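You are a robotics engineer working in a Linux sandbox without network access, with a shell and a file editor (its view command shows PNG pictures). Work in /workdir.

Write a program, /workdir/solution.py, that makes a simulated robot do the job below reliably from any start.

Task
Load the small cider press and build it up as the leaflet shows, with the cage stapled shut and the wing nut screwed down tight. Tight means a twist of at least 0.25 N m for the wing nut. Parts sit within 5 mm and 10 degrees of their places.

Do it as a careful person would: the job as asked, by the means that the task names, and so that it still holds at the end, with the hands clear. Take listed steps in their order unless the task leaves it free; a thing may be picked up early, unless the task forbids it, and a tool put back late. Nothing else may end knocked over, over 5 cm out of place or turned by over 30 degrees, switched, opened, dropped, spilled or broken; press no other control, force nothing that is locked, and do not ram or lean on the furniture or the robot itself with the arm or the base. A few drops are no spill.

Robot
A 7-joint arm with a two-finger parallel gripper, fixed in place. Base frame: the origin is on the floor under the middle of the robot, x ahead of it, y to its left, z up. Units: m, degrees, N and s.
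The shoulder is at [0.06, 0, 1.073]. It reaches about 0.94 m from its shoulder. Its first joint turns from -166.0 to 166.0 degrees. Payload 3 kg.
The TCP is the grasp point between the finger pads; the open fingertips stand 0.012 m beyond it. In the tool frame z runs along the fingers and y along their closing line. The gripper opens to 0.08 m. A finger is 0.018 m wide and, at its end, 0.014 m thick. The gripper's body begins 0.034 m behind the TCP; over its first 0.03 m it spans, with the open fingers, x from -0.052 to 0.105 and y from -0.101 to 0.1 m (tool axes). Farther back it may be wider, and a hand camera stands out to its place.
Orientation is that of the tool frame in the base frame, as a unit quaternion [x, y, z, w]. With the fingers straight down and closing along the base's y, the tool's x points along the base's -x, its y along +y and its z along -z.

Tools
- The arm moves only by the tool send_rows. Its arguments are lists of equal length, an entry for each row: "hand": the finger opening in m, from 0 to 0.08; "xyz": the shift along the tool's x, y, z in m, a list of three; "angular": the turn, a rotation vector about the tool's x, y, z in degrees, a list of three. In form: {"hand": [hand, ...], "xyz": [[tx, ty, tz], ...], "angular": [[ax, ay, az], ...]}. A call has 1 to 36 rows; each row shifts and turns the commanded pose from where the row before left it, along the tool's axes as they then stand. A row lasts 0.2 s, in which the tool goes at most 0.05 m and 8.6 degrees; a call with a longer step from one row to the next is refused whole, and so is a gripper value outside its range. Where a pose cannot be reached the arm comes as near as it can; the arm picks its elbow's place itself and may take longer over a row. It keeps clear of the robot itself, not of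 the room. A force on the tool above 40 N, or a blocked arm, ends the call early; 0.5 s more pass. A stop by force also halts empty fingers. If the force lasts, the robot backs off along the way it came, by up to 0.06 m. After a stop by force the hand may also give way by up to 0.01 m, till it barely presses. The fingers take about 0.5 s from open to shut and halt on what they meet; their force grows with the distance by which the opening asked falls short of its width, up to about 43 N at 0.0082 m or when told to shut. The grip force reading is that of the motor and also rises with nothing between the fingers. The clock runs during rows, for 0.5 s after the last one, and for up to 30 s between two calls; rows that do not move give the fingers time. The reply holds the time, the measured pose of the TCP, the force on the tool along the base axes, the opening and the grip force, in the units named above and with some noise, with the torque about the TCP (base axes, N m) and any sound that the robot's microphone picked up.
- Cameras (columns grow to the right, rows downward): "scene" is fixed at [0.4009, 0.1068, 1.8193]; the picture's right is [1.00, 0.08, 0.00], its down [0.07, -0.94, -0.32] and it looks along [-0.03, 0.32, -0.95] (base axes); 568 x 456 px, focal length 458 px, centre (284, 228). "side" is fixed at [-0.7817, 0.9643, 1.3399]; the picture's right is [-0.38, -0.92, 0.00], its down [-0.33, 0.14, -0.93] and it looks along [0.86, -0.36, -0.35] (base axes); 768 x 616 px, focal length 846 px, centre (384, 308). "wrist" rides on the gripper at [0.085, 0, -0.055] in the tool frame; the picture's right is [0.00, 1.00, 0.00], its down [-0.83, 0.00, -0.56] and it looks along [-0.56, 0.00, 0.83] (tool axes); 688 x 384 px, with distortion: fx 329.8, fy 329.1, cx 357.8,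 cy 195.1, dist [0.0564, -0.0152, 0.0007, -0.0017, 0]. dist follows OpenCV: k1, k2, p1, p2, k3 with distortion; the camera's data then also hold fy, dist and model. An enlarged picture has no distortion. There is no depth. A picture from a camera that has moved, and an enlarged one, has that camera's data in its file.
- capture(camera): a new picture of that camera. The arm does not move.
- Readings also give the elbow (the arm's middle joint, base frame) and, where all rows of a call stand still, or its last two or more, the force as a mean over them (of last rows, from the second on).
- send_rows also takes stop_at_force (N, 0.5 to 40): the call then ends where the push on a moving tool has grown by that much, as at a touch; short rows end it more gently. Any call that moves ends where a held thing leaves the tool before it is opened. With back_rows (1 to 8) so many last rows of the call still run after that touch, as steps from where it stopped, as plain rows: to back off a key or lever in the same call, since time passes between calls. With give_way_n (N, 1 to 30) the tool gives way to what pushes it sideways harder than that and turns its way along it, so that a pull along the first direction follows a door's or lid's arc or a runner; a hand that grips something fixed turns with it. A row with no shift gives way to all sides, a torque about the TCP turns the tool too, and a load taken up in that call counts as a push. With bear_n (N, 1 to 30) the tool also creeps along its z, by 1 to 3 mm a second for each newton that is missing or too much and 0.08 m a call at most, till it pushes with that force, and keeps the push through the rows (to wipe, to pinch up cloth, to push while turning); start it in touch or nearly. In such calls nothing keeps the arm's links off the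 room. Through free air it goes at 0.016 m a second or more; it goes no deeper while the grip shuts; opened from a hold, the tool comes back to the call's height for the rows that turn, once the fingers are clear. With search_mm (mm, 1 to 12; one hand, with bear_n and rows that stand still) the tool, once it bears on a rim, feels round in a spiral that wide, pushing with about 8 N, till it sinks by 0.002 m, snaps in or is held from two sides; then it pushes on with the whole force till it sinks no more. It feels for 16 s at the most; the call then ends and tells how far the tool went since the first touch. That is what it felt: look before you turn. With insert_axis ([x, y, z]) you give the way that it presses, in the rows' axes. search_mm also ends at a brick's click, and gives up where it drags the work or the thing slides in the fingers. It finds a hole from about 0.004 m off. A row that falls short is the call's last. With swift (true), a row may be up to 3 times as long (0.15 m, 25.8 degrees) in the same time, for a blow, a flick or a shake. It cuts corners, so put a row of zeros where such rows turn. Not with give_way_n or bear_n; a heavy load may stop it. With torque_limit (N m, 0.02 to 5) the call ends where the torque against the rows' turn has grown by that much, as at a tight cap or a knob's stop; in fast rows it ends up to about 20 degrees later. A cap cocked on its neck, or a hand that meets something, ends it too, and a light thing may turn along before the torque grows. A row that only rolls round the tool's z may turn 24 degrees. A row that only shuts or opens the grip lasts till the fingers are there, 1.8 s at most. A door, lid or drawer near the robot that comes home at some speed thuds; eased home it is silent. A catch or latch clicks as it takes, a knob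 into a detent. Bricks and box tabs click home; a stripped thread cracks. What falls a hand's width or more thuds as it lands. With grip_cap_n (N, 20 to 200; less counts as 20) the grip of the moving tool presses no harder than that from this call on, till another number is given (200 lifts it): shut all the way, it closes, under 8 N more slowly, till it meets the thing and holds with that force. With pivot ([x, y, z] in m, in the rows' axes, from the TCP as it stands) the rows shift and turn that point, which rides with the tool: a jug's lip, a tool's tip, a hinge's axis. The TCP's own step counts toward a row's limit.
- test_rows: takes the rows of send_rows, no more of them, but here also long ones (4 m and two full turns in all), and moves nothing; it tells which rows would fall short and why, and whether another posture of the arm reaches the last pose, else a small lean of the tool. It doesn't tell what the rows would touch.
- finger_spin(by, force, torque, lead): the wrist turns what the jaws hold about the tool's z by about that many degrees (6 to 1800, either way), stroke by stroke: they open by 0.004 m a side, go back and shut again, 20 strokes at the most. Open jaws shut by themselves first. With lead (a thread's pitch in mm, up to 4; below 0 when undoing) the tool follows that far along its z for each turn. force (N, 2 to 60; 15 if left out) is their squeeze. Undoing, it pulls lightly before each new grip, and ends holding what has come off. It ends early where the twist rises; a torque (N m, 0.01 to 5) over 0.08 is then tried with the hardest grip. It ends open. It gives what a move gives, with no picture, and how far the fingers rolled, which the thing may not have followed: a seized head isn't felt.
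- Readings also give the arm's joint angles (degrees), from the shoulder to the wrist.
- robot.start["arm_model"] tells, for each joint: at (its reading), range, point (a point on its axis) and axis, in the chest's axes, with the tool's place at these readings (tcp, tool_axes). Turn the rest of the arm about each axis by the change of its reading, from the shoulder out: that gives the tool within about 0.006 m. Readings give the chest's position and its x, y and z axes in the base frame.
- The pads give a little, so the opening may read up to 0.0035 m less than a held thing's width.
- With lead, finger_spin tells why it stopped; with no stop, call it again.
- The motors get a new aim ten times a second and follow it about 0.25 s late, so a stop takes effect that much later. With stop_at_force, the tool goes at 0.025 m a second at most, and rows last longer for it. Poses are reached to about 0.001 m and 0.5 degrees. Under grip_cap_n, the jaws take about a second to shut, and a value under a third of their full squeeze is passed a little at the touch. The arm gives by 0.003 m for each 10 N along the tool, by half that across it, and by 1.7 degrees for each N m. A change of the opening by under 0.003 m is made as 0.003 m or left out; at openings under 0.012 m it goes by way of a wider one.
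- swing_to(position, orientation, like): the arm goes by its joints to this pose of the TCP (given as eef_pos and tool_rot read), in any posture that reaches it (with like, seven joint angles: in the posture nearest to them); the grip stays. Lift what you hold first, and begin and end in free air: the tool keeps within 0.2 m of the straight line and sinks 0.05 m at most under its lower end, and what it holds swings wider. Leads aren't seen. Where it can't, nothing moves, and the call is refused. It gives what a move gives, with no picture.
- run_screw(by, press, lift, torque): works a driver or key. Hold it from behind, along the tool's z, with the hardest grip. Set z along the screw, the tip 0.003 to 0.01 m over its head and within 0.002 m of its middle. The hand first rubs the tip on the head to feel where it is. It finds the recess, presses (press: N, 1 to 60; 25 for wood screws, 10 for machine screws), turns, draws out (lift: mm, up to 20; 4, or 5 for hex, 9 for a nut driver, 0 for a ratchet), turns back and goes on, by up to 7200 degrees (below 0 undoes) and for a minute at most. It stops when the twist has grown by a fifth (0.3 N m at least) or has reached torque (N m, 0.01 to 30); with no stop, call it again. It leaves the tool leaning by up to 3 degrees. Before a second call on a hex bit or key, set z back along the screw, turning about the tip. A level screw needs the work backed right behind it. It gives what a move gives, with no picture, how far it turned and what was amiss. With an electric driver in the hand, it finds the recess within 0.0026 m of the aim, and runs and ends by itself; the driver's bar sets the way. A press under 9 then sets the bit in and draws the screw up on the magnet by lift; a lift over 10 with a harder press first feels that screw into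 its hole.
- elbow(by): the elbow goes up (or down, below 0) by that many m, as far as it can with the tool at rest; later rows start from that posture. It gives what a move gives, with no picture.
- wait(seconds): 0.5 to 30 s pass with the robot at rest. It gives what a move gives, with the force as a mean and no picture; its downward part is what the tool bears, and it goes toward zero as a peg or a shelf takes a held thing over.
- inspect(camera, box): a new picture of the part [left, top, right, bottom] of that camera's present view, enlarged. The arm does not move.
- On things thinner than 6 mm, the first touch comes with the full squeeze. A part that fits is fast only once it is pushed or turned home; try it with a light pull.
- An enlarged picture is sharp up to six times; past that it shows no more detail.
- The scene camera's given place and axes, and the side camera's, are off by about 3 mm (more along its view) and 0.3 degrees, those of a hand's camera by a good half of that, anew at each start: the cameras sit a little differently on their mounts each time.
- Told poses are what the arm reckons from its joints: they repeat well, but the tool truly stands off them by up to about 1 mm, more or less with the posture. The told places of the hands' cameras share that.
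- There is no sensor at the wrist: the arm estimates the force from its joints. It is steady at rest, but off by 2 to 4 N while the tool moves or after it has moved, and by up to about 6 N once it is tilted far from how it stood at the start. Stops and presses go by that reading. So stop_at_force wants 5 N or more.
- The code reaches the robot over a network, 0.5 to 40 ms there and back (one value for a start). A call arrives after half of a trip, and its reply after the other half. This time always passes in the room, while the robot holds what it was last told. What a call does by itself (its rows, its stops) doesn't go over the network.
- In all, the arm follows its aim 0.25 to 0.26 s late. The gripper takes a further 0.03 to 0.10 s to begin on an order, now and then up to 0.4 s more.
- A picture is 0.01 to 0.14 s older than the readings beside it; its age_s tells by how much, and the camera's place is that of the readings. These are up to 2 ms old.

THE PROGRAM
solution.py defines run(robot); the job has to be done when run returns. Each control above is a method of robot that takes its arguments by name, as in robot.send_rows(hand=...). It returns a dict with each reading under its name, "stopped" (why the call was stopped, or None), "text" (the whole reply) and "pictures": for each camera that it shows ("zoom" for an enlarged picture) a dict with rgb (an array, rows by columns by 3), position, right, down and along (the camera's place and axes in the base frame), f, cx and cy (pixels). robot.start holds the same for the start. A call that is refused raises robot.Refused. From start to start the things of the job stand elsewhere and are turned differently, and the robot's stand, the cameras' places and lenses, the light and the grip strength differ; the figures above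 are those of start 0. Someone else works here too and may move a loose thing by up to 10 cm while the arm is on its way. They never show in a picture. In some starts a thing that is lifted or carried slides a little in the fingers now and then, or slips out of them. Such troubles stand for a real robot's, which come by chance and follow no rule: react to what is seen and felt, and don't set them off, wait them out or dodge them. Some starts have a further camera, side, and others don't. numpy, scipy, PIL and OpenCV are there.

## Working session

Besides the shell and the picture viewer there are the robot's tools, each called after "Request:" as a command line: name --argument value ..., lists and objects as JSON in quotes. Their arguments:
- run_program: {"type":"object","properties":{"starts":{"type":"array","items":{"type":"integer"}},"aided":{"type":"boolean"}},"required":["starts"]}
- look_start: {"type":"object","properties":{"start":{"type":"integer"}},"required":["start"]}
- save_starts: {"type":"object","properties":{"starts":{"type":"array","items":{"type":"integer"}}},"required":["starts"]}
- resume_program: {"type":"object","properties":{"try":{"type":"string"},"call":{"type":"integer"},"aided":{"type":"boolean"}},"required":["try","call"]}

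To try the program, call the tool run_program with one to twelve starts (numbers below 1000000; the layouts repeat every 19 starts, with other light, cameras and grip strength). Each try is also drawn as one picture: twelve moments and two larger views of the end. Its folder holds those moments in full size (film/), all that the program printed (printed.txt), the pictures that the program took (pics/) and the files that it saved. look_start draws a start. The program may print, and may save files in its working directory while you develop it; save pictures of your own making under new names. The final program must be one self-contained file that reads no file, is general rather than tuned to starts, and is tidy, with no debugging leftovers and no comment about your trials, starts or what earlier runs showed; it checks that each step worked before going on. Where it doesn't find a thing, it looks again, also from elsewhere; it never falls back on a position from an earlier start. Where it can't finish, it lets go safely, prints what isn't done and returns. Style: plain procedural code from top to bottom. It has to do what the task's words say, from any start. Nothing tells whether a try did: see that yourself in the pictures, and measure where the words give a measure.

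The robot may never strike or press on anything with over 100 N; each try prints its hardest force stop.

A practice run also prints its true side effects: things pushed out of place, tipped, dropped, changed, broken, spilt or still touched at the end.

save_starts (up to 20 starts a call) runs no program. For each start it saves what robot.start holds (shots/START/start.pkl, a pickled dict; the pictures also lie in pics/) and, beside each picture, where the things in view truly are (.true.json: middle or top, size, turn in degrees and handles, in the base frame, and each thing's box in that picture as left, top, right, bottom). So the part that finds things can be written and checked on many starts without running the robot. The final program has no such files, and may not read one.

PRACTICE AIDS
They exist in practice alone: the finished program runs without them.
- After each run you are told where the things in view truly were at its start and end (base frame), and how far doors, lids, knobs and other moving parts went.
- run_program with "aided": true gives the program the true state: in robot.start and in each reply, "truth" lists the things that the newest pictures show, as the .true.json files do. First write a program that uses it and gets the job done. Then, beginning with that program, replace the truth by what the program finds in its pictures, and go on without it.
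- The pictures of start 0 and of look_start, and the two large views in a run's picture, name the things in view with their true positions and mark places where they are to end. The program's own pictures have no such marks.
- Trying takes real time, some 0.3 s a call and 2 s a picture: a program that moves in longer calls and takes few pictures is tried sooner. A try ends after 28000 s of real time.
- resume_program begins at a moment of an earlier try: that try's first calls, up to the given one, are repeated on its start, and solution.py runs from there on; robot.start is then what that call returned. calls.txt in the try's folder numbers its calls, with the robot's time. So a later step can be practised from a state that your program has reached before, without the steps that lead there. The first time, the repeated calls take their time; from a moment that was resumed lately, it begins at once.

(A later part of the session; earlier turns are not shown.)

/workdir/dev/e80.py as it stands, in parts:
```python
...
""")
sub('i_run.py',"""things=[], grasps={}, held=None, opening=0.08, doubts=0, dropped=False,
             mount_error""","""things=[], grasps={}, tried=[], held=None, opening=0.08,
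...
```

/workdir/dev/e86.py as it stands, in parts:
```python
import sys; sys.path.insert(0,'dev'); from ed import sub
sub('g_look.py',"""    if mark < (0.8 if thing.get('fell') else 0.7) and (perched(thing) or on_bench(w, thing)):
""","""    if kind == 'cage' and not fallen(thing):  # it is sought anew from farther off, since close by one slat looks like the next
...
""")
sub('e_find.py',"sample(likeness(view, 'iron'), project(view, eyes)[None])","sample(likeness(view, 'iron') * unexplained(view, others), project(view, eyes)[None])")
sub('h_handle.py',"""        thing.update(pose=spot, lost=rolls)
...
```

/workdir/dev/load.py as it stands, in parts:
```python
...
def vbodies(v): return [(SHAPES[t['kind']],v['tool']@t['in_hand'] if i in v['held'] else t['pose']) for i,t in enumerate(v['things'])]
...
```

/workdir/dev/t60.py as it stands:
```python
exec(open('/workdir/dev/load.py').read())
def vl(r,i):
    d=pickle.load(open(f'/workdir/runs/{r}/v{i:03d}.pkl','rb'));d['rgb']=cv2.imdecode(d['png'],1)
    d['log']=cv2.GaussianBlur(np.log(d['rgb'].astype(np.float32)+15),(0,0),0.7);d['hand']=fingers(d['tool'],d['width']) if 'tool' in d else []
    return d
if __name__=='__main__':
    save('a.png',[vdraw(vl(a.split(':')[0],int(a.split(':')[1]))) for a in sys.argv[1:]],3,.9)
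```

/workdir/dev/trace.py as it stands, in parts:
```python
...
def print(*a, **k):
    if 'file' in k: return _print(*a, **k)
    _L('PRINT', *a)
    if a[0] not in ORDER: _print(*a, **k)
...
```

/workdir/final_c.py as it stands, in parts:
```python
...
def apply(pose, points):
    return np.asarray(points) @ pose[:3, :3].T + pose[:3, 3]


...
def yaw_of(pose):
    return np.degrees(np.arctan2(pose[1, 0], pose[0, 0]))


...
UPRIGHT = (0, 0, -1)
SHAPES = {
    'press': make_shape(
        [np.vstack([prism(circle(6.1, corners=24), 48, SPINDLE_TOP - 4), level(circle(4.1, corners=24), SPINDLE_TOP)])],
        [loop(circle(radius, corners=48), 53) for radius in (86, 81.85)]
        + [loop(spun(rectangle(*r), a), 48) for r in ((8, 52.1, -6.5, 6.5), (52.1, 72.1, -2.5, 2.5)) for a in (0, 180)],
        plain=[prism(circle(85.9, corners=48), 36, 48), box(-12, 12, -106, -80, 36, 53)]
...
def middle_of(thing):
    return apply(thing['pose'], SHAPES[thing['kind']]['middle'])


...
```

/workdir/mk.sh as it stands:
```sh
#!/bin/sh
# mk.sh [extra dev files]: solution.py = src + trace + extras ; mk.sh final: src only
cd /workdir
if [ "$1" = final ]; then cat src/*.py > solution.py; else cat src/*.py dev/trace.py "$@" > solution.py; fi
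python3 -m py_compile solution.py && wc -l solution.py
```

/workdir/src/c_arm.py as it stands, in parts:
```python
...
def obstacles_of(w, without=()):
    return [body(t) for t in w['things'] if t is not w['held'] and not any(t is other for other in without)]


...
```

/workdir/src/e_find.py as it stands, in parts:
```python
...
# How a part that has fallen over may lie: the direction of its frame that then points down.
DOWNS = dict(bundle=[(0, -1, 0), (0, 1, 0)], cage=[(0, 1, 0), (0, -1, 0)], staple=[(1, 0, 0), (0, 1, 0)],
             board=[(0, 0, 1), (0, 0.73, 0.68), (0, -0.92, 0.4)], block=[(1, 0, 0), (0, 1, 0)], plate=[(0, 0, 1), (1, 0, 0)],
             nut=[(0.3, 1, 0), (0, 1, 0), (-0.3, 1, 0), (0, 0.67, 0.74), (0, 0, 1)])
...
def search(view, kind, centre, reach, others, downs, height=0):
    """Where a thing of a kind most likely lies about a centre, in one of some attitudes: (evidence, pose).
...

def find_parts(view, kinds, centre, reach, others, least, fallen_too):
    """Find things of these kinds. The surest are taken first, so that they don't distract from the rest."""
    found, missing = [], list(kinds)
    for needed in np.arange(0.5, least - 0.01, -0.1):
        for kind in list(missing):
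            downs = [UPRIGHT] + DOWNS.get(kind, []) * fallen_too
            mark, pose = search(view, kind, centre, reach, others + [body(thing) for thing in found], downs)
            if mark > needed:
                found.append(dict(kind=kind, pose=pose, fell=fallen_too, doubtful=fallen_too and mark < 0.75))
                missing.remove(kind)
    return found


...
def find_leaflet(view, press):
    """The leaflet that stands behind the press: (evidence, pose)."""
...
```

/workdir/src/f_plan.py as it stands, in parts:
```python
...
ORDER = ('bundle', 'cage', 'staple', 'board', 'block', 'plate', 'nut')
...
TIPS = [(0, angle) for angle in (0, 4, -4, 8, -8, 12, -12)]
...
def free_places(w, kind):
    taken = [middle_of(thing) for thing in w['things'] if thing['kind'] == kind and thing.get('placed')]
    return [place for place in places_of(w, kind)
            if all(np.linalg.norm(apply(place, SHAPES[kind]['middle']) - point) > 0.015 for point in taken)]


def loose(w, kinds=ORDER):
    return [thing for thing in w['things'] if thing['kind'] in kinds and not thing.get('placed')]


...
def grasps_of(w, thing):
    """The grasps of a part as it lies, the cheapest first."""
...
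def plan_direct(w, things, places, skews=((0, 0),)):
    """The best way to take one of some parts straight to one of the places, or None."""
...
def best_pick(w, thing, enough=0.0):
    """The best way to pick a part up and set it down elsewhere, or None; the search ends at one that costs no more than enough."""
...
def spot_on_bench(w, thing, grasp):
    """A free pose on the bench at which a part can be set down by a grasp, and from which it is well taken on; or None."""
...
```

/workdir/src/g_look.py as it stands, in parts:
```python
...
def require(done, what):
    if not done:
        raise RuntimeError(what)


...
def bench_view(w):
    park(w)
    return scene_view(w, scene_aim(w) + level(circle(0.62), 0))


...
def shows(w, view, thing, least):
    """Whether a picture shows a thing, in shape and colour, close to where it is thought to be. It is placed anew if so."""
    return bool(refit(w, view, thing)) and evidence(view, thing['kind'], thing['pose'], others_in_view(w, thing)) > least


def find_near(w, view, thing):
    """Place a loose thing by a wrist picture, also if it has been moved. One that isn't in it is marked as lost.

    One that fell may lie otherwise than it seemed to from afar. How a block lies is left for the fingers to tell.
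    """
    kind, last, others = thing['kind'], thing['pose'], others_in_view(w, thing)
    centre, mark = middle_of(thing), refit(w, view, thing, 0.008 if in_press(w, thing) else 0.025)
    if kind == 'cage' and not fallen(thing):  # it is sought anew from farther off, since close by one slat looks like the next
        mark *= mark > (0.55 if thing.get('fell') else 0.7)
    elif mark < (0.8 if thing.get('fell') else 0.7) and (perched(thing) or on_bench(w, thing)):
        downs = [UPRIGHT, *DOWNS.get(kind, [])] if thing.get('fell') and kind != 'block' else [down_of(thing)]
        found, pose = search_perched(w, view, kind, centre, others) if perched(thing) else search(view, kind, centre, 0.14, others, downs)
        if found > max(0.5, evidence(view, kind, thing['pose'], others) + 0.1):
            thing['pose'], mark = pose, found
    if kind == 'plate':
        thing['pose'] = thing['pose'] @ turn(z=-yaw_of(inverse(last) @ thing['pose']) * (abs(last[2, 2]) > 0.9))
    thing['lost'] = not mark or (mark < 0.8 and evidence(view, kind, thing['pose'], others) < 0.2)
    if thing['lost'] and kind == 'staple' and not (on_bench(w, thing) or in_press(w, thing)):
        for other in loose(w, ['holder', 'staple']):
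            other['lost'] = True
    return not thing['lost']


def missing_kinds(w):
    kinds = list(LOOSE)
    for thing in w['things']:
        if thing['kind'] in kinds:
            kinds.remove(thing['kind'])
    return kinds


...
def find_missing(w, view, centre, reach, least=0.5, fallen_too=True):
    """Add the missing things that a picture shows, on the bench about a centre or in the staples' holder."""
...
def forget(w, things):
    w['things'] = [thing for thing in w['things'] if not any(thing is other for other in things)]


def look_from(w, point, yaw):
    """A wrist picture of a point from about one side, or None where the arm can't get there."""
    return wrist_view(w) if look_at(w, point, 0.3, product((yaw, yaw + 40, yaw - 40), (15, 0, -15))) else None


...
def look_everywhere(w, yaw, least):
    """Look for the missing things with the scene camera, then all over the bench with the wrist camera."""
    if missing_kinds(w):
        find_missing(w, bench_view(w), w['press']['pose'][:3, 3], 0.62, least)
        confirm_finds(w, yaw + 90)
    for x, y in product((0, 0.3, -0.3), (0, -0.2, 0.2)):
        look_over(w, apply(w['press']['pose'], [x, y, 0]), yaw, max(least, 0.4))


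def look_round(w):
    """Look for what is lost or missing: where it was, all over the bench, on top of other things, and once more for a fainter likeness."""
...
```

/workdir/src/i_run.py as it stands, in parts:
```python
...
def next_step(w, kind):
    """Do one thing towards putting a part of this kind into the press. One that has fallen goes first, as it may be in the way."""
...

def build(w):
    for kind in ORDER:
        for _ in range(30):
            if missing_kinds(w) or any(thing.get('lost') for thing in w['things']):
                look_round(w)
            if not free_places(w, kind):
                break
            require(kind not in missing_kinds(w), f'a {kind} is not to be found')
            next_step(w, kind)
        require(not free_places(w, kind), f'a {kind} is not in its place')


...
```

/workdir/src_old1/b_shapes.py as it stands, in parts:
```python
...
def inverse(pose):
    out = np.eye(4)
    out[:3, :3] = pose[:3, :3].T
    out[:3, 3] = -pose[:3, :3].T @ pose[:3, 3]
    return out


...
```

View /workdir/a.png

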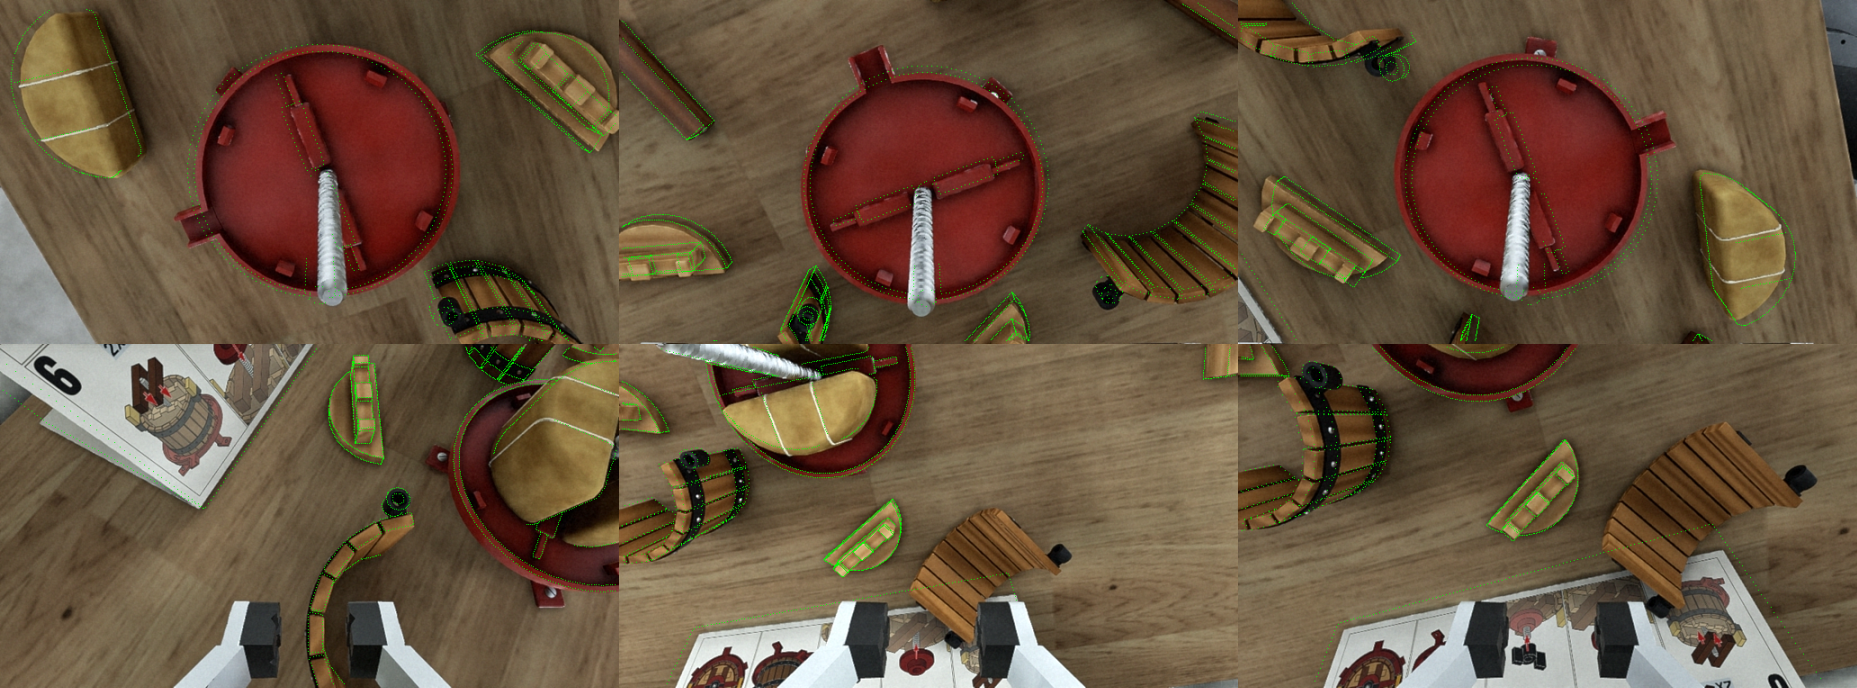

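```bash
cd /workdir && export OMP_NUM_THREADS=1 OPENBLAS_NUM_THREADS=1 && cp -r src src_old12 && cat dev/trace.py | head -120 && cat dev/x_slip.py dev/p_nob.py
```

```text
# ---- development trace (not part of the final program)
import pickle as _pk, time as _tm, os as _os, traceback as _tb
_log = open('log.txt', 'w', buffering=1); _T0 = _tm.time(); _S = dict(n=0, v=0, w=None, depth=0)
np.set_printoptions(precision=2, suppress=True, linewidth=200)
def _L(*a): print(f"[{_S['n']} {_tm.time() - _T0:.0f}s]", *a, file=_log)
_print = print
def print(*a, **k):
    if 'file' in k: return _print(*a, **k)
    _L('PRINT', *a)
    if a[0] not in ORDER: _print(*a, **k)
def _d(a, b):
    e = inverse(a) @ b; return f"{np.round(e[:3, 3] / MM, 1)} {np.round(rotation_of(e), 1)}"
class _Rob:
    def __init__(s, r): s.r = r; s.start = r.start; s.Refused = r.Refused
    def __getattr__(s, name):
        def f(**k):
            _S['n'] += 1; out = getattr(s.r, name)(**k)
            if out.get('truth'): _S['truth'] = out['truth']
            if name not in ('inspect', 'capture'):
                t = out['text']; extra = [l for l in t.split('\n') if l.split(':')[0] not in ('time_s', 'eef_pos', 'tool_rot', 'force', 'moment', 'grip_width', 'gripper_force', 'joint angles', 'elbow', 'chest position', 'chest axes', 'mean force', "joints allow a turn about the tool's z of")]
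                extra = [l.split('; the commanded')[0][:150] for l in extra if not l.startswith(('stops so far', 'hardest press'))]
                if extra: _L('  !', name, {a: b for a, b in k.items() if a not in ('hand', 'xyz', 'angular')}, extra)
                _S['t'] = out.get('time_s')
            return out
        return f
def _state(w): return {k: v for k, v in w.items() if k not in ('robot', 'grasps')}
def _wrap(name, before=None, after=None):
    g = globals()
    if name not in g: return
    f = g[name]
    def h(*a, **k):
        c = before(*a, **k) if before else None
        r = f(*a, **k)
        if after: after(r, c, *a, **k)
        return r
    g[name] = h
def _keep(r, c, w, *a, **k):
    _S['v'] += 1; r['id'] = _S['v']
    d = {k: v for k, v in r.items() if k not in ('log', 'hand', 'rgb')}; d['width'] = w['width']
    d['things'] = [dict(t, views=[]) for t in w['things']]; d['held'] = [i for i, t in enumerate(w['things']) if t is w['held']]
    d['png'] = cv2.imencode('.png', r['rgb'])[1]; _pk.dump(d, open(f"v{_S['v']:03d}.pkl", 'wb'))
_wrap('wrist_view', None, _keep); _wrap('scene_view', None, _keep)
_wrap('refit', lambda w, v, t, *a, **k: t['pose'], lambda r, c, w, v, t, *a, **k: _L('refit', 'v%d' % v['id'], t['kind'], round(r, 2), _d(c, t['pose'])))
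_wrap('see_hold', lambda w, v: w['held']['in_hand'], lambda r, c, w, v: _L('hold', 'v%d' % v['id'], r, _d(np.eye(4), w['held']['in_hand'] @ inverse(c)), round(edge_support(v, SHAPES[w['held']['kind']], v['tool'] @ w['held']['in_hand']), 2), 'w', w['width']))
_wrap('see_press', lambda w, v, k=None: [(t, t['pose']) for t in w['things'] if t is w['press'] or (t['kind'] == k and t.get('placed'))], lambda r, c, w, v, k=None: _L('press', 'v%d' % v['id'], [_d(p, t['pose']) for t, p in c]))
_wrap('travel', None, lambda r, c, w, *a, **k: r or _pk.dump((_state(w), a), open(f"fail{_S['n']:03d}.pkl", 'wb')) or _L('travel failed', w['joints'], _d(a[0], w['tool'])))
def _snap(w, tag): _pk.dump(_state(w), open(f"w{_S['n']:03d}.pkl", 'wb')); _L('==', tag, 't', _S.get('t'))
_wrap('pick_up', lambda w, p: _snap(w, f"pick {p['thing']['kind']} {middle_of(p['thing']).round(3).tolist()} at {(p['grasp']['pose'][:3, 3] / MM).round()} lean {p['grasp']['lean']} skew {p['skew']} cost {p['cost']:.1f} aside {p['aside'] / MM}"))
_wrap('send', None, lambda r, c, w, poses, opening=None, **k: _L('  . %d rows' % len(poses), 'err', ((w['tool'] - poses[-1])[:3, 3] / MM).round(1), round(apart(w['tool'], poses[-1])[1], 1), 'z %.1f' % ((w['tool'][2, 3] - BENCH) / MM), 'F', w['force'], 'M', w['moment'], 'w', w['width'], 'q', w['joints'].round().astype(int)))
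_wrap('set_elbow', lambda w: (_S['n'], w['joints']), lambda r, c, w: _S['n'] > c[0] and _L('  . elbow', c[1].round().astype(int), w['joints'].round().astype(int), _d(w['aim'], w['tool'])))
_wrap('screw_down', lambda w, *a: _snap(w, 'screw'))
_wrap('see_nut', None, lambda r, c, w, nut: _L('nut gap', round(r / MM, 1), round(yaw_of(nut['pose']))))
_wrap('tighten', None, lambda r, c, w, idle: _L('tighten', r, idle))
_wrap('look_round', lambda w: _snap(w, 'look round %s' % [t['kind'] for t in w['things'] if t.get('lost')]))
_wrap('find_missing', lambda w, *a: len(w['things']), lambda r, c, w, v, *a: c > 2 and _L('found', 'v%d' % v['id'], [(t['kind'], middle_of(t).round(3).tolist(), round(yaw_of(t['pose'])), t.get('placed')) for t in w['things'][c:]]))
_wrap('put_on_bench', lambda w, spot: _L('== bench', spot[:2, 3]))
_wrap('measure_press', None, lambda r, c, w: _L('survey', [t['kind'][:2] for t in w['things']], 'mount', _d(np.eye(4), w['mount_error']['wrist'])))
_wrap('sits_at', None, lambda r, c, t, place: _L('PRINT', t['kind'], r, ((inverse(place) @ t['pose'])[:3, 3] / MM).round(1), round(yaw_of(inverse(place) @ t['pose']), 1)))
_wrap('lower', lambda *a: _S['n'], lambda r, c, w, goal, way, at: (not r or _S['n'] - c > 14) and _L('lower', r, 'calls', _S['n'] - c))
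def _tbwrap(name):
    f = globals()[name]
    def h(*a, **k):
        try: return f(*a, **k)
        except Exception: _L(_tb.format_exc()[-700:]); raise
    globals()[name] = h
_tbwrap('survey'); _tbwrap('build')
_run = run
def run(robot):
    try: _run(_Rob(robot))
    except Exception: _L(_tb.format_exc()); raise
    _L('end', _S.get('t'))
_wrap('plan_slide', lambda w, t: _snap(w, 'slide %s %s' % (t['kind'], middle_of(t).round(3).tolist())), lambda r, c, w, t: _L('slide', r and ((r[1] / MM).round(), r[2], 'tilt', round(180 - tilt_of(r[0])))))


# ---- development: let parts fall on the way, at a random row
_slip = dict(rng=None, armed=False)
_SLIP_P, _SLIP_KINDS = globals().get('SLIP_P', 0.5), globals().get('SLIP_KINDS', ORDER)
_travel0, _send0, _pick0 = travel, send, pick_up
def pick_up(w, pick):
    if _slip['rng'] is None: _slip['rng'] = np.random.default_rng(int(abs(w['mount_error']['wrist'][0, 3]) * 1e9))
    ok = _pick0(w, pick); t = pick['thing']
    _slip['armed'] = ok and not t.get('tried') and t['kind'] in _SLIP_KINDS and _slip['rng'].random() < (0.1 if t.get('fell') else _SLIP_P)
    if ok: t['tried'] = True
    return ok
def travel(w, goal):
    _slip['in'] = True
    try: return _travel0(w, goal)
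    finally: _slip['in'] = False
def send(w, poses, opening=None, **k):
    if not (_slip['armed'] and _slip.get('in') and w['held'] and len(poses) > 4): return _send0(w, poses, opening, **k)
    _slip['armed'] = False; n = int(_slip['rng'].integers(1, len(poses) - 1)); t = w['held']
    if not _send0(w, poses[:n], opening, **k): return False
    m = apply(w['tool'] @ t['in_hand'], SHAPES[t['kind']]['middle'])
    _L('LAB drop', t['kind'], 'row', n, 'of', len(poses), 'from press %.0f' % (np.linalg.norm((m - w['press']['pose'][:3, 3])[:2]) / MM), 'height %.0f' % (lowest(carried(w, w['tool'])[3:]) / MM))
    _send0(w, poses[n:n + 1] * 2, min(.08, w['width'] + .014)); _send0(w, [w['aim']], 0)
    w['stopped'] = 'the held thing left the tool' if w['width'] < .004 else None
    return not w['stopped'] and _send0(w, poses[n + 1:], opening, **k)
def screw_down(w, nut):
    nut['placed'] = True; _L('LAB nut on spindle')

SLIP_P = 0.4
SLIP_KINDS = ORDER[1:]
```

```bash
cd /workdir && export OMP_NUM_THREADS=1 OPENBLAS_NUM_THREADS=1 && cat > /tmp/e1.py <<'E'
import sys; sys.path.insert(0,'dev'); from ed import sub
sub('e_find.py',"staple=[(1, 0, 0), (0, 1, 0)],\n             board","staple=[(1, 0, 0), (0, 1, 0), (0, 0, 1)],\n             board")
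sub('e_find.py','''def find_parts(view, kinds''','''def ways_to_lie(kind):
    """How a thing may have come to rest on the bench. A staple doesn't stay on its legs."""
    return [UPRIGHT] * (kind != 'staple') + DOWNS.get(kind, [])


def find_parts(view, kinds''')
sub('e_find.py','''            downs = [UPRIGHT] + DOWNS.get(kind, []) * fallen_too
''','''            downs = ways_to_lie(kind) if fallen_too else [UPRIGHT]
''')
sub('g_look.py',"downs = [UPRIGHT, *DOWNS.get(kind, [])] if thing","downs = ways_to_lie(kind) if thing")
sub('g_look.py','''    """Look for the missing things with the scene camera, then all over the bench with the wrist camera."""
    if missing_kinds(w):
        find_missing(w, bench_view(w), w['press']['pose'][:3, 3], 0.62, least)
''','''    """Look for the missing things with the scene camera, then all over the bench with the wrist camera. The leaflet may have been pushed."""
    if missing_kinds(w):
        view = bench_view(w)
        loose(w, ['leaflet'])[0]['pose'] = find_leaflet(view, w['press']['pose'])[1]
        find_missing(w, view, w['press']['pose'][:3, 3], 0.62, least)
''')
E
python3 /tmp/e1.py; cat > dev/t73.py <<'E'
exec(open('/workdir/dev/t60.py').read().split("if __name__")[0])
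import time
np.set_printoptions(precision=3,suppress=True)
for i in (43,44,45,46):
    v=vl('077_start15',i);B=[b for b,t in zip(vbodies(v),v['things']) if not (t['kind']=='staple' and t.get('fell'))]
    for d in [UPRIGHT]+DOWNS['staple']:
        m,p=search(v,'staple',np.array([.55,.356,.74]),.1,B,[d])
        print(i,d,round(m,2),None if p is None else (apply(p,SHAPES['staple']['middle']).round(3),round(yaw_of(p))))
        if d==(0,0,1) and i==44:P=p
w=pickle.load(open('runs/077_start15/w205.pkl','rb'));w['grasps']={}
t=[t for t in w['things'] if t['kind']=='staple' and t.get('fell')][0];t['pose']=P
G=grasps_of(w,t);print(len(G))
for g in G[:8]:print(g['pose'][:3,3],g['lean'],round(g['cost'],2),round(g['later'],2),-g['release'][2,:3],-g['settled'][2,:3])
print(plan_direct(w,[t],free_places(w,'staple'),TIPS))
p=best_pick(w,t,1.5);print(p['cost'],p['grasp']['pose'][:3,3],p['grasp']['lean'],spot_on_bench(w,t,p['grasp']))
v=vl('077_start5',22);w=pickle.load(open('runs/077_start5/w086.pkl','rb'))
L=w['things'][1]['pose'];m,p=find_leaflet(v,w['press']['pose']);print(m,(inverse(L)@p)[:3,3],yaw_of(inverse(L)@p))
w['things'][1]['pose']=p;forget(w,[t for t in w['things'] if t.get('lost')]);print(search(v,'cage',w['press']['pose'][:3,3],.62,obstacles_of(w),ways_to_lie('cage')))
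v=vl('077_start5',25);print(search(v,'cage',w['press']['pose'][:3,3],.3,obstacles_of(w),ways_to_lie('cage')))
E
python3 dev/t73.py
```

```text
43 (0, 0, -1) 0.74 (array([0.546, 0.355, 0.762]), 60)
43 (1, 0, 0) 0.36 (array([0.546, 0.364, 0.745]), 11)
43 (0, 1, 0) 0.54 (array([0.547, 0.362, 0.754]), -94)
43 (0, 0, 1) 0.85 (array([0.553, 0.364, 0.763]), -111)
44 (0, 0, -1) 0.77 (array([0.555, 0.358, 0.762]), 68)
44 (1, 0, 0) 0.28 (array([0.554, 0.376, 0.745]), -64)
44 (0, 1, 0) 0.36 (array([0.537, 0.37 , 0.754]), -115)
44 (0, 0, 1) 0.87 (array([0.552, 0.364, 0.763]), -111)
45 (0, 0, -1) 0.71 (array([0.551, 0.362, 0.762]), 72)
45 (1, 0, 0) 0.12 (array([0.543, 0.376, 0.745]), 68)
45 (0, 1, 0) 0.6 (array([0.541, 0.367, 0.754]), -106)
45 (0, 0, 1) 0.76 (array([0.553, 0.364, 0.763]), -111)
46 (0, 0, -1) 0.61 (array([0.55 , 0.362, 0.762]), 69)
46 (1, 0, 0) 0.07 (array([0.57 , 0.362, 0.745]), -24)
46 (0, 1, 0) 0.55 (array([0.541, 0.368, 0.754]), -107)
46 (0, 0, 1) 0.75 (array([0.553, 0.364, 0.763]), 69)
72
[-0.     0.    -0.013] 60 2.43 2.76 [0.931 0.005 0.365] [ 1. -0. -0.]
[-0.     0.    -0.013] 60 2.43 2.8 [-0.924  0.033  0.382] [-1. -0. -0.]
[-0.     0.    -0.013] 52 2.5 2.84 [0.931 0.005 0.365] [ 1. -0. -0.]
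[-0.     0.    -0.013] 52 2.5 2.87 [-0.924  0.033  0.382] [-1. -0. -0.]
[-0.     0.    -0.013] 45 2.57 2.93 [0.931 0.005 0.365] [ 1. -0. -0.]
[-0.     0.    -0.013] 45 2.57 2.96 [-0.924  0.033  0.382] [-1. -0. -0.]
[-0.     0.    -0.013] 38 2.64 3.04 [0.931 0.005 0.365] [ 1. -0. -0.]
[-0.     0.    -0.013] -38 2.64 3.04 [0.931 0.005 0.365] [ 1. -0. -0.]
None
5.647298555492199 [-0.     0.    -0.013] 45 [[-0.128 -0.932  0.34   0.593]
 [-0.342  0.363  0.867  0.311]
 [-0.931 -0.005 -0.365  0.753]
 [ 0.     0.     0.     1.   ]]
0.72188634 [-0.003  0.015  0.   ] -3.2857326447669073
(np.float32(0.6866287), array([[ 0.82 ,  0.   , -0.572,  0.161],
       [ 0.572, -0.   ,  0.82 ,  0.68 ],
       [ 0.   , -1.   , -0.   ,  0.804],
       [ 0.   ,  0.   ,  0.   ,  1.   ]]))
(np.float32(0.71028686), array([[ 0.817,  0.   , -0.576,  0.161],
       [ 0.576, -0.   ,  0.817,  0.679],
       [ 0.   , -1.   , -0.   ,  0.804],
       [ 0.   ,  0.   ,  0.   ,  1.   ]]))
```

```bash
cd /workdir && export OMP_NUM_THREADS=1 OPENBLAS_NUM_THREADS=1 && cat > /tmp/e2.py <<'E'
import sys; sys.path.insert(0,'dev'); from ed import sub
sub('i_run.py','''def build(w):
    for kind in ORDER:
        for _ in range(30):
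            if missing_kinds(w) or any(thing.get('lost') for thing in w['things']):
                look_round(w)
            if not free_places(w, kind):
                break
            require(kind not in missing_kinds(w), f'a {kind} is not to be found')
            next_step(w, kind)
        require(not free_places(w, kind), f'a {kind} is not in its place')
''','''def fill_places(w, kind):
    for _ in range(30):
        if missing_kinds(w) or any(thing.get('lost') for thing in w['things']):
            look_round(w)
        if not free_places(w, kind):
            break
        require(kind not in missing_kinds(w), f'a {kind} is not to be found')
        next_step(w, kind)
    require(not free_places(w, kind), f'a {kind} is not in its place')


def build(w):
    """Put the parts in, kind by kind. The nut holds all but the staples, so those are looked at once more."""
    for kind in ORDER:
        fill_places(w, kind)
    for staple in [thing for thing in w['things'] if thing['kind'] == 'staple']:
        views = (look_from(w, middle_of(staple), yaw) for yaw in (180, 90, 270))
        staple['lost'] = not any(view and shows(w, view, staple, 0.18) for view in views)
    fill_places(w, 'staple')
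''')
E
python3 /tmp/e2.py && ./mk.sh
```

```text
2369 solution.py
```

Request:
run_program --starts '[123,124,125,126,127,128,129,130,131,132,133,134]'

```text
start 123: the program ran to its end; ended at 710 s after 449 calls; force stops 0; side effects: none; picture: runs/078_start123/film.png
truly, at the start (base frame, m): pulp bundle middle [0.542, 0.254, 0.771], turned 71.0 degrees; cage half middle [0.84, 0.386, 0.786], turned -31.0 degrees; cage staple middle [0.619, 0.449, 0.767], turned -103.0 degrees; half-moon board middle [0.869, 0.214, 0.758], turned -136.0 degrees; press block middle [0.667, 0.211, 0.75], turned -83.0 degrees; pulp bundle middle [0.625, -0.129, 0.771], turned -123.0 degrees; cage half middle [0.844, 0.032, 0.786], turned -122.0 degrees; cage staple middle [0.673, 0.436, 0.767], turned -103.0 degrees; half-moon board middle [0.61, -0.285, 0.758], turned -39.0 degrees; press block middle [0.581, 0.106, 0.75], turned 113.0 degrees; pressure plate middle [0.785, -0.355, 0.75], turned 161.0 degrees; wing nut middle [0.81, -0.148, 0.755], turned -53.0 degrees
truly, at the end (base frame, m): pulp bundle middle [0.669, 0.049, 0.815], turned 90.0 degrees; cage half middle [0.735, 0.05, 0.83], turned -91.0 degrees; cage staple middle [0.7, 0.125, 0.871], turned 91.0 degrees; half-moon board middle [0.669, 0.049, 0.864], turned 90.0 degrees; press block middle [0.7, 0.07, 0.888], turned 91.0 degrees; pulp bundle middle [0.733, 0.05, 0.815], turned -90.0 degrees; cage half middle [0.664, 0.05, 0.83], turned 89.0 degrees; cage staple middle [0.698, -0.026, 0.871], turned -90.0 degrees; half-moon board middle [0.732, 0.051, 0.864], turned -90.0 degrees; press block middle [0.701, 0.031, 0.888], turned 91.0 degrees; pressure plate middle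 [0.699, 0.05, 0.908], turned 162.0 degrees; wing nut middle [0.7, 0.05, 0.934], turned -81.0 degrees
The press is built up and the wing nut is tight.

start 124: the program ran to its end; ended at 646 s after 412 calls; force stops 0; side effects: none; picture: runs/078_start124/film.png
truly, at the start (base frame, m): pulp bundle middle [0.4, 0.383, 0.771], turned 67.0 degrees; cage half middle [0.359, 0.776, 0.786], turned -50.0 degrees; cage staple middle [0.174, 0.595, 0.767], turned -68.0 degrees; half-moon board middle [0.338, 0.477, 0.758], turned -155.0 degrees; press block middle [0.155, 0.711, 0.75], turned 104.0 degrees; pulp bundle middle [0.536, 0.246, 0.771], turned -125.0 degrees; cage half middle [0.793, 0.352, 0.786], turned 128.0 degrees; cage staple middle [0.226, 0.616, 0.767], turned -68.0 degrees; half-moon board middle [0.653, 0.326, 0.758], turned 145.0 degrees; press block middle [0.629, 0.154, 0.75], turned 118.0 degrees; pressure plate middle [0.708, 0.039, 0.75], turned -44.0 degrees; wing nut middle [0.789, 0.087, 0.755], turned -109.0 degrees
truly, at the end (base frame, m): pulp bundle middle [0.508, 0.438, 0.815], turned 135.0 degrees; cage half middle [0.555, 0.485, 0.83], turned -45.0 degrees; cage staple middle [0.477, 0.514, 0.871], turned 135.0 degrees; half-moon board middle [0.552, 0.482, 0.865], turned -45.0 degrees; press block middle [0.545, 0.447, 0.888], turned 136.0 degrees; pulp bundle middle [0.553, 0.483, 0.815], turned -45.0 degrees; cage half middle [0.505, 0.435, 0.83], turned 134.0 degrees; cage staple middle [0.584, 0.405, 0.871], turned -44.0 degrees; half-moon board middle [0.508, 0.438, 0.864], turned 135.0 degrees; press block middle [0.517, 0.473, 0.888], turned 136.0 degrees; pressure plate middle [0.531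, 0.459, 0.908], turned -33.0 degrees; wing nut middle [0.53, 0.46, 0.934], turned -123.0 degrees; staple block middle [0.2, 0.605, 0.753], turned -68.0 degrees; leaflet middle [0.739, 0.712, 0.873], turned -49.0 degrees
The press is built up and the wing nut is tight.

start 125: the program ran to its end; ended at 712 s after 456 calls; force stops 0; side effects: none; picture: runs/078_start125/film.png
truly, at the start (base frame, m): pulp bundle middle [0.228, 0.522, 0.771], turned 35.0 degrees; cage half middle [0.36, 0.704, 0.786], turned 137.0 degrees; cage staple middle [0.191, 0.753, 0.767], turned -23.0 degrees; half-moon board middle [0.314, 0.385, 0.758], turned 1.0 degrees; press block middle [0.155, 0.607, 0.75], turned -121.0 degrees; pulp bundle middle [0.626, 0.075, 0.771], turned 147.0 degrees; cage half middle [0.659, 0.435, 0.786], turned 47.0 degrees; cage staple middle [0.213, 0.804, 0.767], turned -23.0 degrees; half-moon board middle [0.536, 0.579, 0.758], turned -77.0 degrees; press block middle [0.511, 0.371, 0.75], turned -172.0 degrees; pressure plate middle [0.772, 0.13, 0.75], turned -50.0 degrees; wing nut middle [0.484, 0.246, 0.755], turned -39.0 degrees
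truly, at the end (base frame, m): pulp bundle middle [0.446, 0.518, 0.815], turned -46.0 degrees; cage half middle [0.399, 0.472, 0.83], turned 135.0 degrees; cage staple middle [0.477, 0.443, 0.871], turned -47.0 degrees; half-moon board middle [0.447, 0.518, 0.864], turned -45.0 degrees; press block middle [0.411, 0.509, 0.888], turned -45.0 degrees; pulp bundle middle [0.403, 0.475, 0.815], turned 135.0 degrees; cage half middle [0.448, 0.52, 0.83], turned -45.0 degrees; cage staple middle [0.369, 0.549, 0.871], turned -47.0 degrees; half-moon board middle [0.402, 0.473, 0.864], turned 134.0 degrees; press block middle [0.437, 0.482, 0.888], turned -45.0 degrees; pressure plate middle [0.423, 0.494, 0.908], turned -63.0 degrees; wing nut middle [0.424, 0.495, 0.934], turned -61.0 degrees
The press is built up and the wing nut is tight.

start 126: the program ran to its end; ended at 597 s after 377 calls; force stops 0; side effects: none; picture: runs/078_start126/film.png
truly, at the start (base frame, m): pulp bundle middle [0.246, 0.452, 0.771], turned 155.0 degrees; cage half middle [0.342, 0.731, 0.786], turned -149.0 degrees; cage staple middle [0.112, 0.734, 0.767], turned -7.0 degrees; half-moon board middle [0.409, 0.615, 0.758], turned 134.0 degrees; press block middle [0.155, 0.53, 0.75], turned -61.0 degrees; pulp bundle middle [0.505, 0.288, 0.771], turned 97.0 degrees; cage half middle [0.714, 0.392, 0.786], turned 96.0 degrees; cage staple middle [0.118, 0.789, 0.767], turned -7.0 degrees; half-moon board middle [0.744, 0.1, 0.758], turned -152.0 degrees; press block middle [0.569, 0.339, 0.75], turned 41.0 degrees; pressure plate middle [0.577, 0.101, 0.75], turned -138.0 degrees; wing nut middle [0.624, 0.21, 0.755], turned -88.0 degrees
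truly, at the end (base frame, m): pulp bundle middle [0.402, 0.473, 0.815], turned 135.0 degrees; cage half middle [0.449, 0.52, 0.83], turned -44.0 degrees; cage staple middle [0.479, 0.442, 0.871], turned 135.0 degrees; half-moon board middle [0.447, 0.517, 0.864], turned -45.0 degrees; press block middle [0.412, 0.509, 0.888], turned -43.0 degrees; pulp bundle middle [0.446, 0.516, 0.815], turned -44.0 degrees; cage half middle [0.4, 0.469, 0.83], turned 136.0 degrees; cage staple middle [0.371, 0.547, 0.871], turned -45.0 degrees; half-moon board middle [0.403, 0.472, 0.864], turned 135.0 degrees; press block middle [0.439, 0.482, 0.888], turned 137.0 degrees; pressure plate middle [0.425, 0.495, 0.908], turned -149.0 degrees; wing nut middle [0.424, 0.495, 0.934], turned -86.0 degrees
The press is built up and the wing nut is tight.

start 127: the program ran to its end; ended at 528 s after 240 calls; force stops 0; side effects: none; picture: runs/078_start127/film.png
truly, at the start (base frame, m): pulp bundle middle [0.187, 0.453, 0.771], turned -153.0 degrees; cage half middle [0.475, 0.581, 0.786], turned 167.0 degrees; cage staple middle [0.209, 0.668, 0.767], turned -28.0 degrees; half-moon board middle [0.265, 0.564, 0.758], turned 82.0 degrees; press block middle [0.039, 0.604, 0.75], turned -94.0 degrees; pulp bundle middle [0.237, 0.384, 0.771], turned 43.0 degrees; cage half middle [0.591, 0.437, 0.786], turned -156.0 degrees; cage staple middle [0.235, 0.718, 0.767], turned -28.0 degrees; half-moon board middle [0.394, 0.282, 0.758], turned 105.0 degrees; press block middle [0.613, 0.206, 0.75], turned -65.0 degrees; pressure plate middle [0.625, 0.034, 0.75], turned 119.0 degrees; wing nut middle [0.444, 0.131, 0.755], turned 124.0 degrees; staple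 block middle [0.222, 0.693, 0.753], turned -28.0 degrees
truly, at the end (base frame, m): pulp bundle middle [0.366, 0.437, 0.815], turned 135.0 degrees; cage half middle [0.364, 0.435, 0.83], turned 135.0 degrees; cage staple middle [0.333, 0.513, 0.871], turned -40.0 degrees; half-moon board middle [0.365, 0.438, 0.864], turned 135.0 degrees; press block middle [0.039, 0.604, 0.75], turned -94.0 degrees; pulp bundle middle [0.411, 0.482, 0.815], turned -45.0 degrees; cage half middle [0.411, 0.485, 0.83], turned -45.0 degrees; cage staple middle [0.441, 0.406, 0.871], turned -38.0 degrees; half-moon board middle [0.407, 0.483, 0.864], turned -45.0 degrees; press block middle [0.613, 0.206, 0.75], turned -65.0 degrees; pressure plate middle [0.625, 0.034, 0.75], turned 119.0 degrees; wing nut middle [0.444, 0.131, 0.755], turned 124.0 degrees; leaflet middle [0.662, 0.669, 0.873], turned -45.0 degrees; staple block middle [0.222, 0.693, 0.753], turned -28.0 degrees
Not done: no board can be reached. Still to be fitted: board, block, plate, nut.

start 128: the program ran to its end; ended at 338 s after 210 calls; force stops 0; side effects: none; picture: runs/078_start128/film.png
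truly, at the start (base frame, m): pulp bundle middle [0.225, 0.594, 0.771], turned 52.0 degrees; cage half middle [0.226, 0.738, 0.786], turned -151.0 degrees; cage staple middle [0.091, 0.584, 0.767], turned -36.0 degrees; half-moon board middle [0.0, 0.734, 0.758], turned -7.0 degrees; press block middle [0.212, 0.48, 0.75], turned 114.0 degrees; pulp bundle middle [0.372, 0.34, 0.771], turned -3.0 degrees; cage half middle [0.532, 0.478, 0.786], turned -137.0 degrees; cage staple middle [0.124, 0.63, 0.767], turned -36.0 degrees; half-moon board middle [0.591, 0.309, 0.758], turned -91.0 degrees; press block middle [0.704, 0.363, 0.75], turned -117.0 degrees; pressure plate middle [0.576, 0.1, 0.75], turned -116.0 degrees; wing nut middle [0.651, 0.477, 0.755], turned -159.0 degrees
truly, at the end (base frame, m): pulp bundle middle [0.368, 0.51, 0.815], turned 135.0 degrees; cage half middle [0.366, 0.506, 0.83], turned 135.0 degrees; cage staple middle [0.337, 0.584, 0.871], turned -43.0 degrees; half-moon board middle [0.411, 0.553, 0.864], turned -45.0 degrees; press block middle [0.212, 0.48, 0.75], turned 114.0 degrees; pulp bundle middle [0.411, 0.553, 0.815], turned -45.0 degrees; cage half middle [0.414, 0.555, 0.83], turned -44.0 degrees; cage staple middle [0.445, 0.477, 0.871], turned -44.0 degrees; half-moon board middle [0.645, 0.351, 0.753], turned -83.0 degrees; press block middle [0.713, 0.363, 0.75], turned -122.0 degrees; pressure plate middle [0.576, 0.1, 0.75], turned -116.0 degrees; wing nut middle [0.651, 0.477, 0.755], turned -159.0 degrees
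Not done: a board cannot be set down. Still to be fitted: board, block, plate, nut.

start 129: the program ran to its end; ended at 639 s after 403 calls; force stops 0; side effects: none; picture: runs/078_start129/film.png
truly, at the start (base frame, m): pulp bundle middle [0.165, 0.557, 0.771], turned 38.0 degrees; cage half middle [0.335, 0.6, 0.786], turned -140.0 degrees; cage staple middle [0.14, 0.67, 0.767], turned -15.0 degrees; half-moon board middle [0.401, 0.528, 0.758], turned -139.0 degrees; press block middle [0.012, 0.635, 0.75], turned -66.0 degrees; pulp bundle middle [0.43, 0.219, 0.771], turned 100.0 degrees; cage half middle [0.547, 0.362, 0.786], turned 61.0 degrees; cage staple middle [0.154, 0.724, 0.767], turned -15.0 degrees; half-moon board middle [0.568, 0.17, 0.758], turned 52.0 degrees; press block middle [0.63, 0.05, 0.75], turned 25.0 degrees; pressure plate middle [0.808, 0.202, 0.75], turned 64.0 degrees; wing nut middle [0.682, 0.211, 0.755], turned 163.0 degrees
truly, at the end (base frame, m): pulp bundle middle [0.412, 0.411, 0.815], turned -45.0 degrees; cage half middle [0.364, 0.365, 0.83], turned 135.0 degrees; cage staple middle [0.335, 0.444, 0.871], turned -44.0 degrees; half-moon board middle [0.411, 0.412, 0.864], turned -45.0 degrees; press block middle [0.377, 0.405, 0.888], turned -45.0 degrees; pulp bundle middle [0.366, 0.367, 0.815], turned 135.0 degrees; cage half middle [0.414, 0.414, 0.83], turned -46.0 degrees; cage staple middle [0.442, 0.336, 0.871], turned -42.0 degrees; half-moon board middle [0.366, 0.367, 0.864], turned 135.0 degrees; press block middle [0.403, 0.377, 0.888], turned 135.0 degrees; pressure plate middle [0.39, 0.389, 0.908], turned 79.0 degrees; wing nut middle [0.389, 0.389, 0.934],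 turned 145.0 degrees
The press is built up and the wing nut is tight.

start 130: the program ran to its end; ended at 816 s after 524 calls; force stops 0; side effects: none; picture: runs/078_start130/film.png
truly, at the start (base frame, m): pulp bundle middle [0.198, 0.59, 0.771], turned 139.0 degrees; cage half middle [0.524, 0.667, 0.786], turned 146.0 degrees; cage staple middle [0.161, 0.693, 0.767], turned -42.0 degrees; half-moon board middle [0.343, 0.77, 0.758], turned -78.0 degrees; press block middle [0.152, 0.832, 0.75], turned -77.0 degrees; pulp bundle middle [0.389, 0.389, 0.771], turned -30.0 degrees; cage half middle [0.738, 0.444, 0.786], turned 95.0 degrees; cage staple middle [0.199, 0.734, 0.767], turned -42.0 degrees; half-moon board middle [0.634, 0.35, 0.758], turned -37.0 degrees; press block middle [0.79, 0.24, 0.75], turned -20.0 degrees; pressure plate middle [0.547, 0.214, 0.75], turned -73.0 degrees; wing nut middle [0.701, 0.219, 0.755], turned -45.0 degrees
truly, at the end (base frame, m): pulp bundle middle [0.473, 0.473, 0.815], turned 135.0 degrees; cage half middle [0.519, 0.518, 0.83], turned -45.0 degrees; cage staple middle [0.441, 0.549, 0.871], turned -47.0 degrees; half-moon board middle [0.473, 0.473, 0.864], turned 135.0 degrees; press block middle [0.509, 0.483, 0.888], turned -45.0 degrees; pulp bundle middle [0.517, 0.517, 0.815], turned -45.0 degrees; cage half middle [0.471, 0.47, 0.83], turned 135.0 degrees; cage staple middle [0.549, 0.441, 0.871], turned -46.0 degrees; half-moon board middle [0.518, 0.517, 0.864], turned -45.0 degrees; press block middle [0.481, 0.51, 0.888], turned -46.0 degrees; pressure plate middle [0.494, 0.495, 0.908], turned -70.0 degrees; wing nut middle [0.495, 0.495, 0.934], turned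 -65.0 degrees
The press is built up and the wing nut is tight.

start 131: the program ran to its end; ended at 700 s after 462 calls; force stops 0; side effects: none; picture: runs/078_start131/film.png
truly, at the start (base frame, m): pulp bundle middle [0.339, 0.514, 0.771], turned -75.0 degrees; cage half middle [0.507, 0.628, 0.786], turned 79.0 degrees; cage staple middle [0.286, 0.661, 0.767], turned -28.0 degrees; half-moon board middle [0.157, 0.747, 0.758], turned 71.0 degrees; press block middle [0.212, 0.609, 0.75], turned 37.0 degrees; pulp bundle middle [0.691, 0.255, 0.771], turned -50.0 degrees; cage half middle [0.897, 0.277, 0.786], turned 36.0 degrees; cage staple middle [0.312, 0.711, 0.767], turned -28.0 degrees; half-moon board middle [0.415, 0.353, 0.758], turned 144.0 degrees; press block middle [0.544, 0.326, 0.75], turned 30.0 degrees; pressure plate middle [0.61, 0.177, 0.75], turned -103.0 degrees; wing nut middle [0.687, 0.431, 0.755], turned 9.0 degrees
truly, at the end (base frame, m): pulp bundle middle [0.509, 0.438, 0.815], turned 135.0 degrees; cage half middle [0.506, 0.436, 0.83], turned 136.0 degrees; cage staple middle [0.585, 0.408, 0.871], turned -46.0 degrees; half-moon board middle [0.553, 0.483, 0.864], turned -45.0 degrees; press block middle [0.517, 0.473, 0.888], turned -45.0 degrees; pulp bundle middle [0.553, 0.482, 0.815], turned -45.0 degrees; cage half middle [0.555, 0.485, 0.83], turned -45.0 degrees; cage staple middle [0.476, 0.514, 0.871], turned -44.0 degrees; half-moon board middle [0.51, 0.438, 0.864], turned 135.0 degrees; press block middle [0.546, 0.447, 0.888], turned 136.0 degrees; pressure plate middle [0.531, 0.46, 0.908], turned -92.0 degrees; wing nut middle [0.53, 0.46, 0.934], turned -1.0 degrees
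The press is built up and the wing nut is tight.

start 132: the program ran to its end; ended at 683 s after 434 calls; force stops 0; side effects: none; picture: runs/078_start132/film.png
truly, at the start (base frame, m): pulp bundle middle [0.266, 0.686, 0.771], turned 64.0 degrees; cage half middle [0.483, 0.685, 0.786], turned -100.0 degrees; cage staple middle [0.116, 0.696, 0.767], turned -45.0 degrees; half-moon board middle [0.27, 0.526, 0.758], turned -7.0 degrees; press block middle [0.263, 0.796, 0.75], turned 128.0 degrees; pulp bundle middle [0.449, 0.364, 0.771], turned 98.0 degrees; cage half middle [0.762, 0.349, 0.786], turned -176.0 degrees; cage staple middle [0.155, 0.736, 0.767], turned -45.0 degrees; half-moon board middle [0.564, 0.295, 0.758], turned 50.0 degrees; press block middle [0.37, 0.321, 0.75], turned -150.0 degrees; pressure plate middle [0.704, 0.135, 0.75], turned -47.0 degrees; wing nut middle [0.507, 0.205, 0.755], turned 139.0 degrees; staple block middle [0.135, 0.716, 0.753], turned -45.0 degrees
truly, at the end (base frame, m): pulp bundle middle [0.482, 0.553, 0.815], turned -45.0 degrees; cage half middle [0.485, 0.555, 0.83], turned -45.0 degrees; cage staple middle [0.407, 0.584, 0.871], turned -46.0 degrees; half-moon board middle [0.484, 0.554, 0.864], turned -45.0 degrees; press block middle [0.476, 0.516, 0.888], turned 136.0 degrees; pulp bundle middle [0.438, 0.509, 0.815], turned 135.0 degrees; cage half middle [0.435, 0.506, 0.83], turned 135.0 degrees; cage staple middle [0.514, 0.477, 0.871], turned -45.0 degrees; half-moon board middle [0.439, 0.508, 0.864], turned 135.0 degrees; press block middle [0.447, 0.543, 0.888], turned -44.0 degrees; pressure plate middle [0.46, 0.53, 0.908], turned -41.0 degrees;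 wing nut middle [0.459, 0.53, 0.934], turned 115.0 degrees
The press is built up and the wing nut is tight.

start 133: the program ran to its end; ended at 690 s after 439 calls; force stops 0; side effects: none; picture: runs/078_start133/film.png
truly, at the start (base frame, m): pulp bundle middle [0.225, 0.496, 0.771], turned 134.0 degrees; cage half middle [0.272, 0.8, 0.786], turned 117.0 degrees; cage staple middle [0.041, 0.727, 0.767], turned -15.0 degrees; half-moon board middle [0.25, 0.625, 0.758], turned -130.0 degrees; press block middle [0.144, 0.688, 0.75], turned 43.0 degrees; pulp bundle middle [0.568, 0.146, 0.771], turned -121.0 degrees; cage half middle [0.497, 0.56, 0.786], turned 47.0 degrees; cage staple middle [0.056, 0.781, 0.767], turned -15.0 degrees; half-moon board middle [0.5, 0.422, 0.758], turned -133.0 degrees; press block middle [0.463, 0.234, 0.75], turned 111.0 degrees; pressure plate middle [0.649, 0.433, 0.75], turned 67.0 degrees; wing nut middle [0.601, 0.273, 0.755], turned -73.0 degrees
truly, at the end (base frame, m): pulp bundle middle [0.332, 0.544, 0.815], turned 135.0 degrees; cage half middle [0.329, 0.541, 0.83], turned 135.0 degrees; cage staple middle [0.407, 0.513, 0.871], turned -43.0 degrees; half-moon board middle [0.332, 0.543, 0.864], turned 135.0 degrees; press block middle [0.34, 0.581, 0.888], turned -42.0 degrees; pulp bundle middle [0.375, 0.589, 0.815], turned -45.0 degrees; cage half middle [0.378, 0.591, 0.83], turned -45.0 degrees; cage staple middle [0.3, 0.62, 0.871], turned -43.0 degrees; half-moon board middle [0.375, 0.59, 0.864], turned -45.0 degrees; press block middle [0.367, 0.554, 0.888], turned 138.0 degrees; pressure plate middle [0.353, 0.566, 0.908], turned 82.0 degrees; wing nut middle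 [0.353, 0.566, 0.934], turned -28.0 degrees; leaflet middle [0.597, 0.786, 0.873], turned -53.0 degrees
The press is built up and the wing nut is tight.

start 134: the program ran to its end; ended at 619 s after 387 calls; force stops 0; side effects: none; picture: runs/078_start134/film.png
truly, at the start (base frame, m): pulp bundle middle [0.225, 0.404, 0.771], turned -103.0 degrees; cage half middle [0.422, 0.578, 0.786], turned -115.0 degrees; cage staple middle [0.242, 0.671, 0.767], turned -34.0 degrees; half-moon board middle [0.19, 0.557, 0.758], turned 147.0 degrees; press block middle [0.024, 0.582, 0.75], turned -25.0 degrees; pulp bundle middle [0.622, 0.013, 0.771], turned 94.0 degrees; cage half middle [0.638, 0.357, 0.786], turned 105.0 degrees; cage staple middle [0.274, 0.717, 0.767], turned -34.0 degrees; half-moon board middle [0.383, 0.268, 0.758], turned 79.0 degrees; press block middle [0.818, 0.196, 0.75], turned 74.0 degrees; pressure plate middle [0.438, 0.121, 0.75], turned 20.0 degrees; wing nut middle [0.546, 0.167, 0.755], turned 75.0 degrees
truly, at the end (base frame, m): pulp bundle middle [0.447, 0.446, 0.815], turned -46.0 degrees; cage half middle [0.449, 0.45, 0.83], turned -45.0 degrees; cage staple middle [0.371, 0.479, 0.871], turned -44.0 degrees; half-moon board middle [0.402, 0.403, 0.864], turned 135.0 degrees; press block middle [0.412, 0.439, 0.888], turned -46.0 degrees; pulp bundle middle [0.402, 0.402, 0.815], turned 135.0 degrees; cage half middle [0.4, 0.4, 0.83], turned 135.0 degrees; cage staple middle [0.478, 0.371, 0.871], turned -44.0 degrees; half-moon board middle [0.447, 0.447, 0.864], turned -45.0 degrees; press block middle [0.438, 0.411, 0.888], turned 135.0 degrees; pressure plate middle [0.425, 0.425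, 0.908], turned 28.0 degrees; wing nut middle [0.424, 0.424, 0.934], turned 57.0 degrees; staple block middle [0.258, 0.694, 0.753], turned -34.0 degrees
The press is built up and the wing nut is tight.
```

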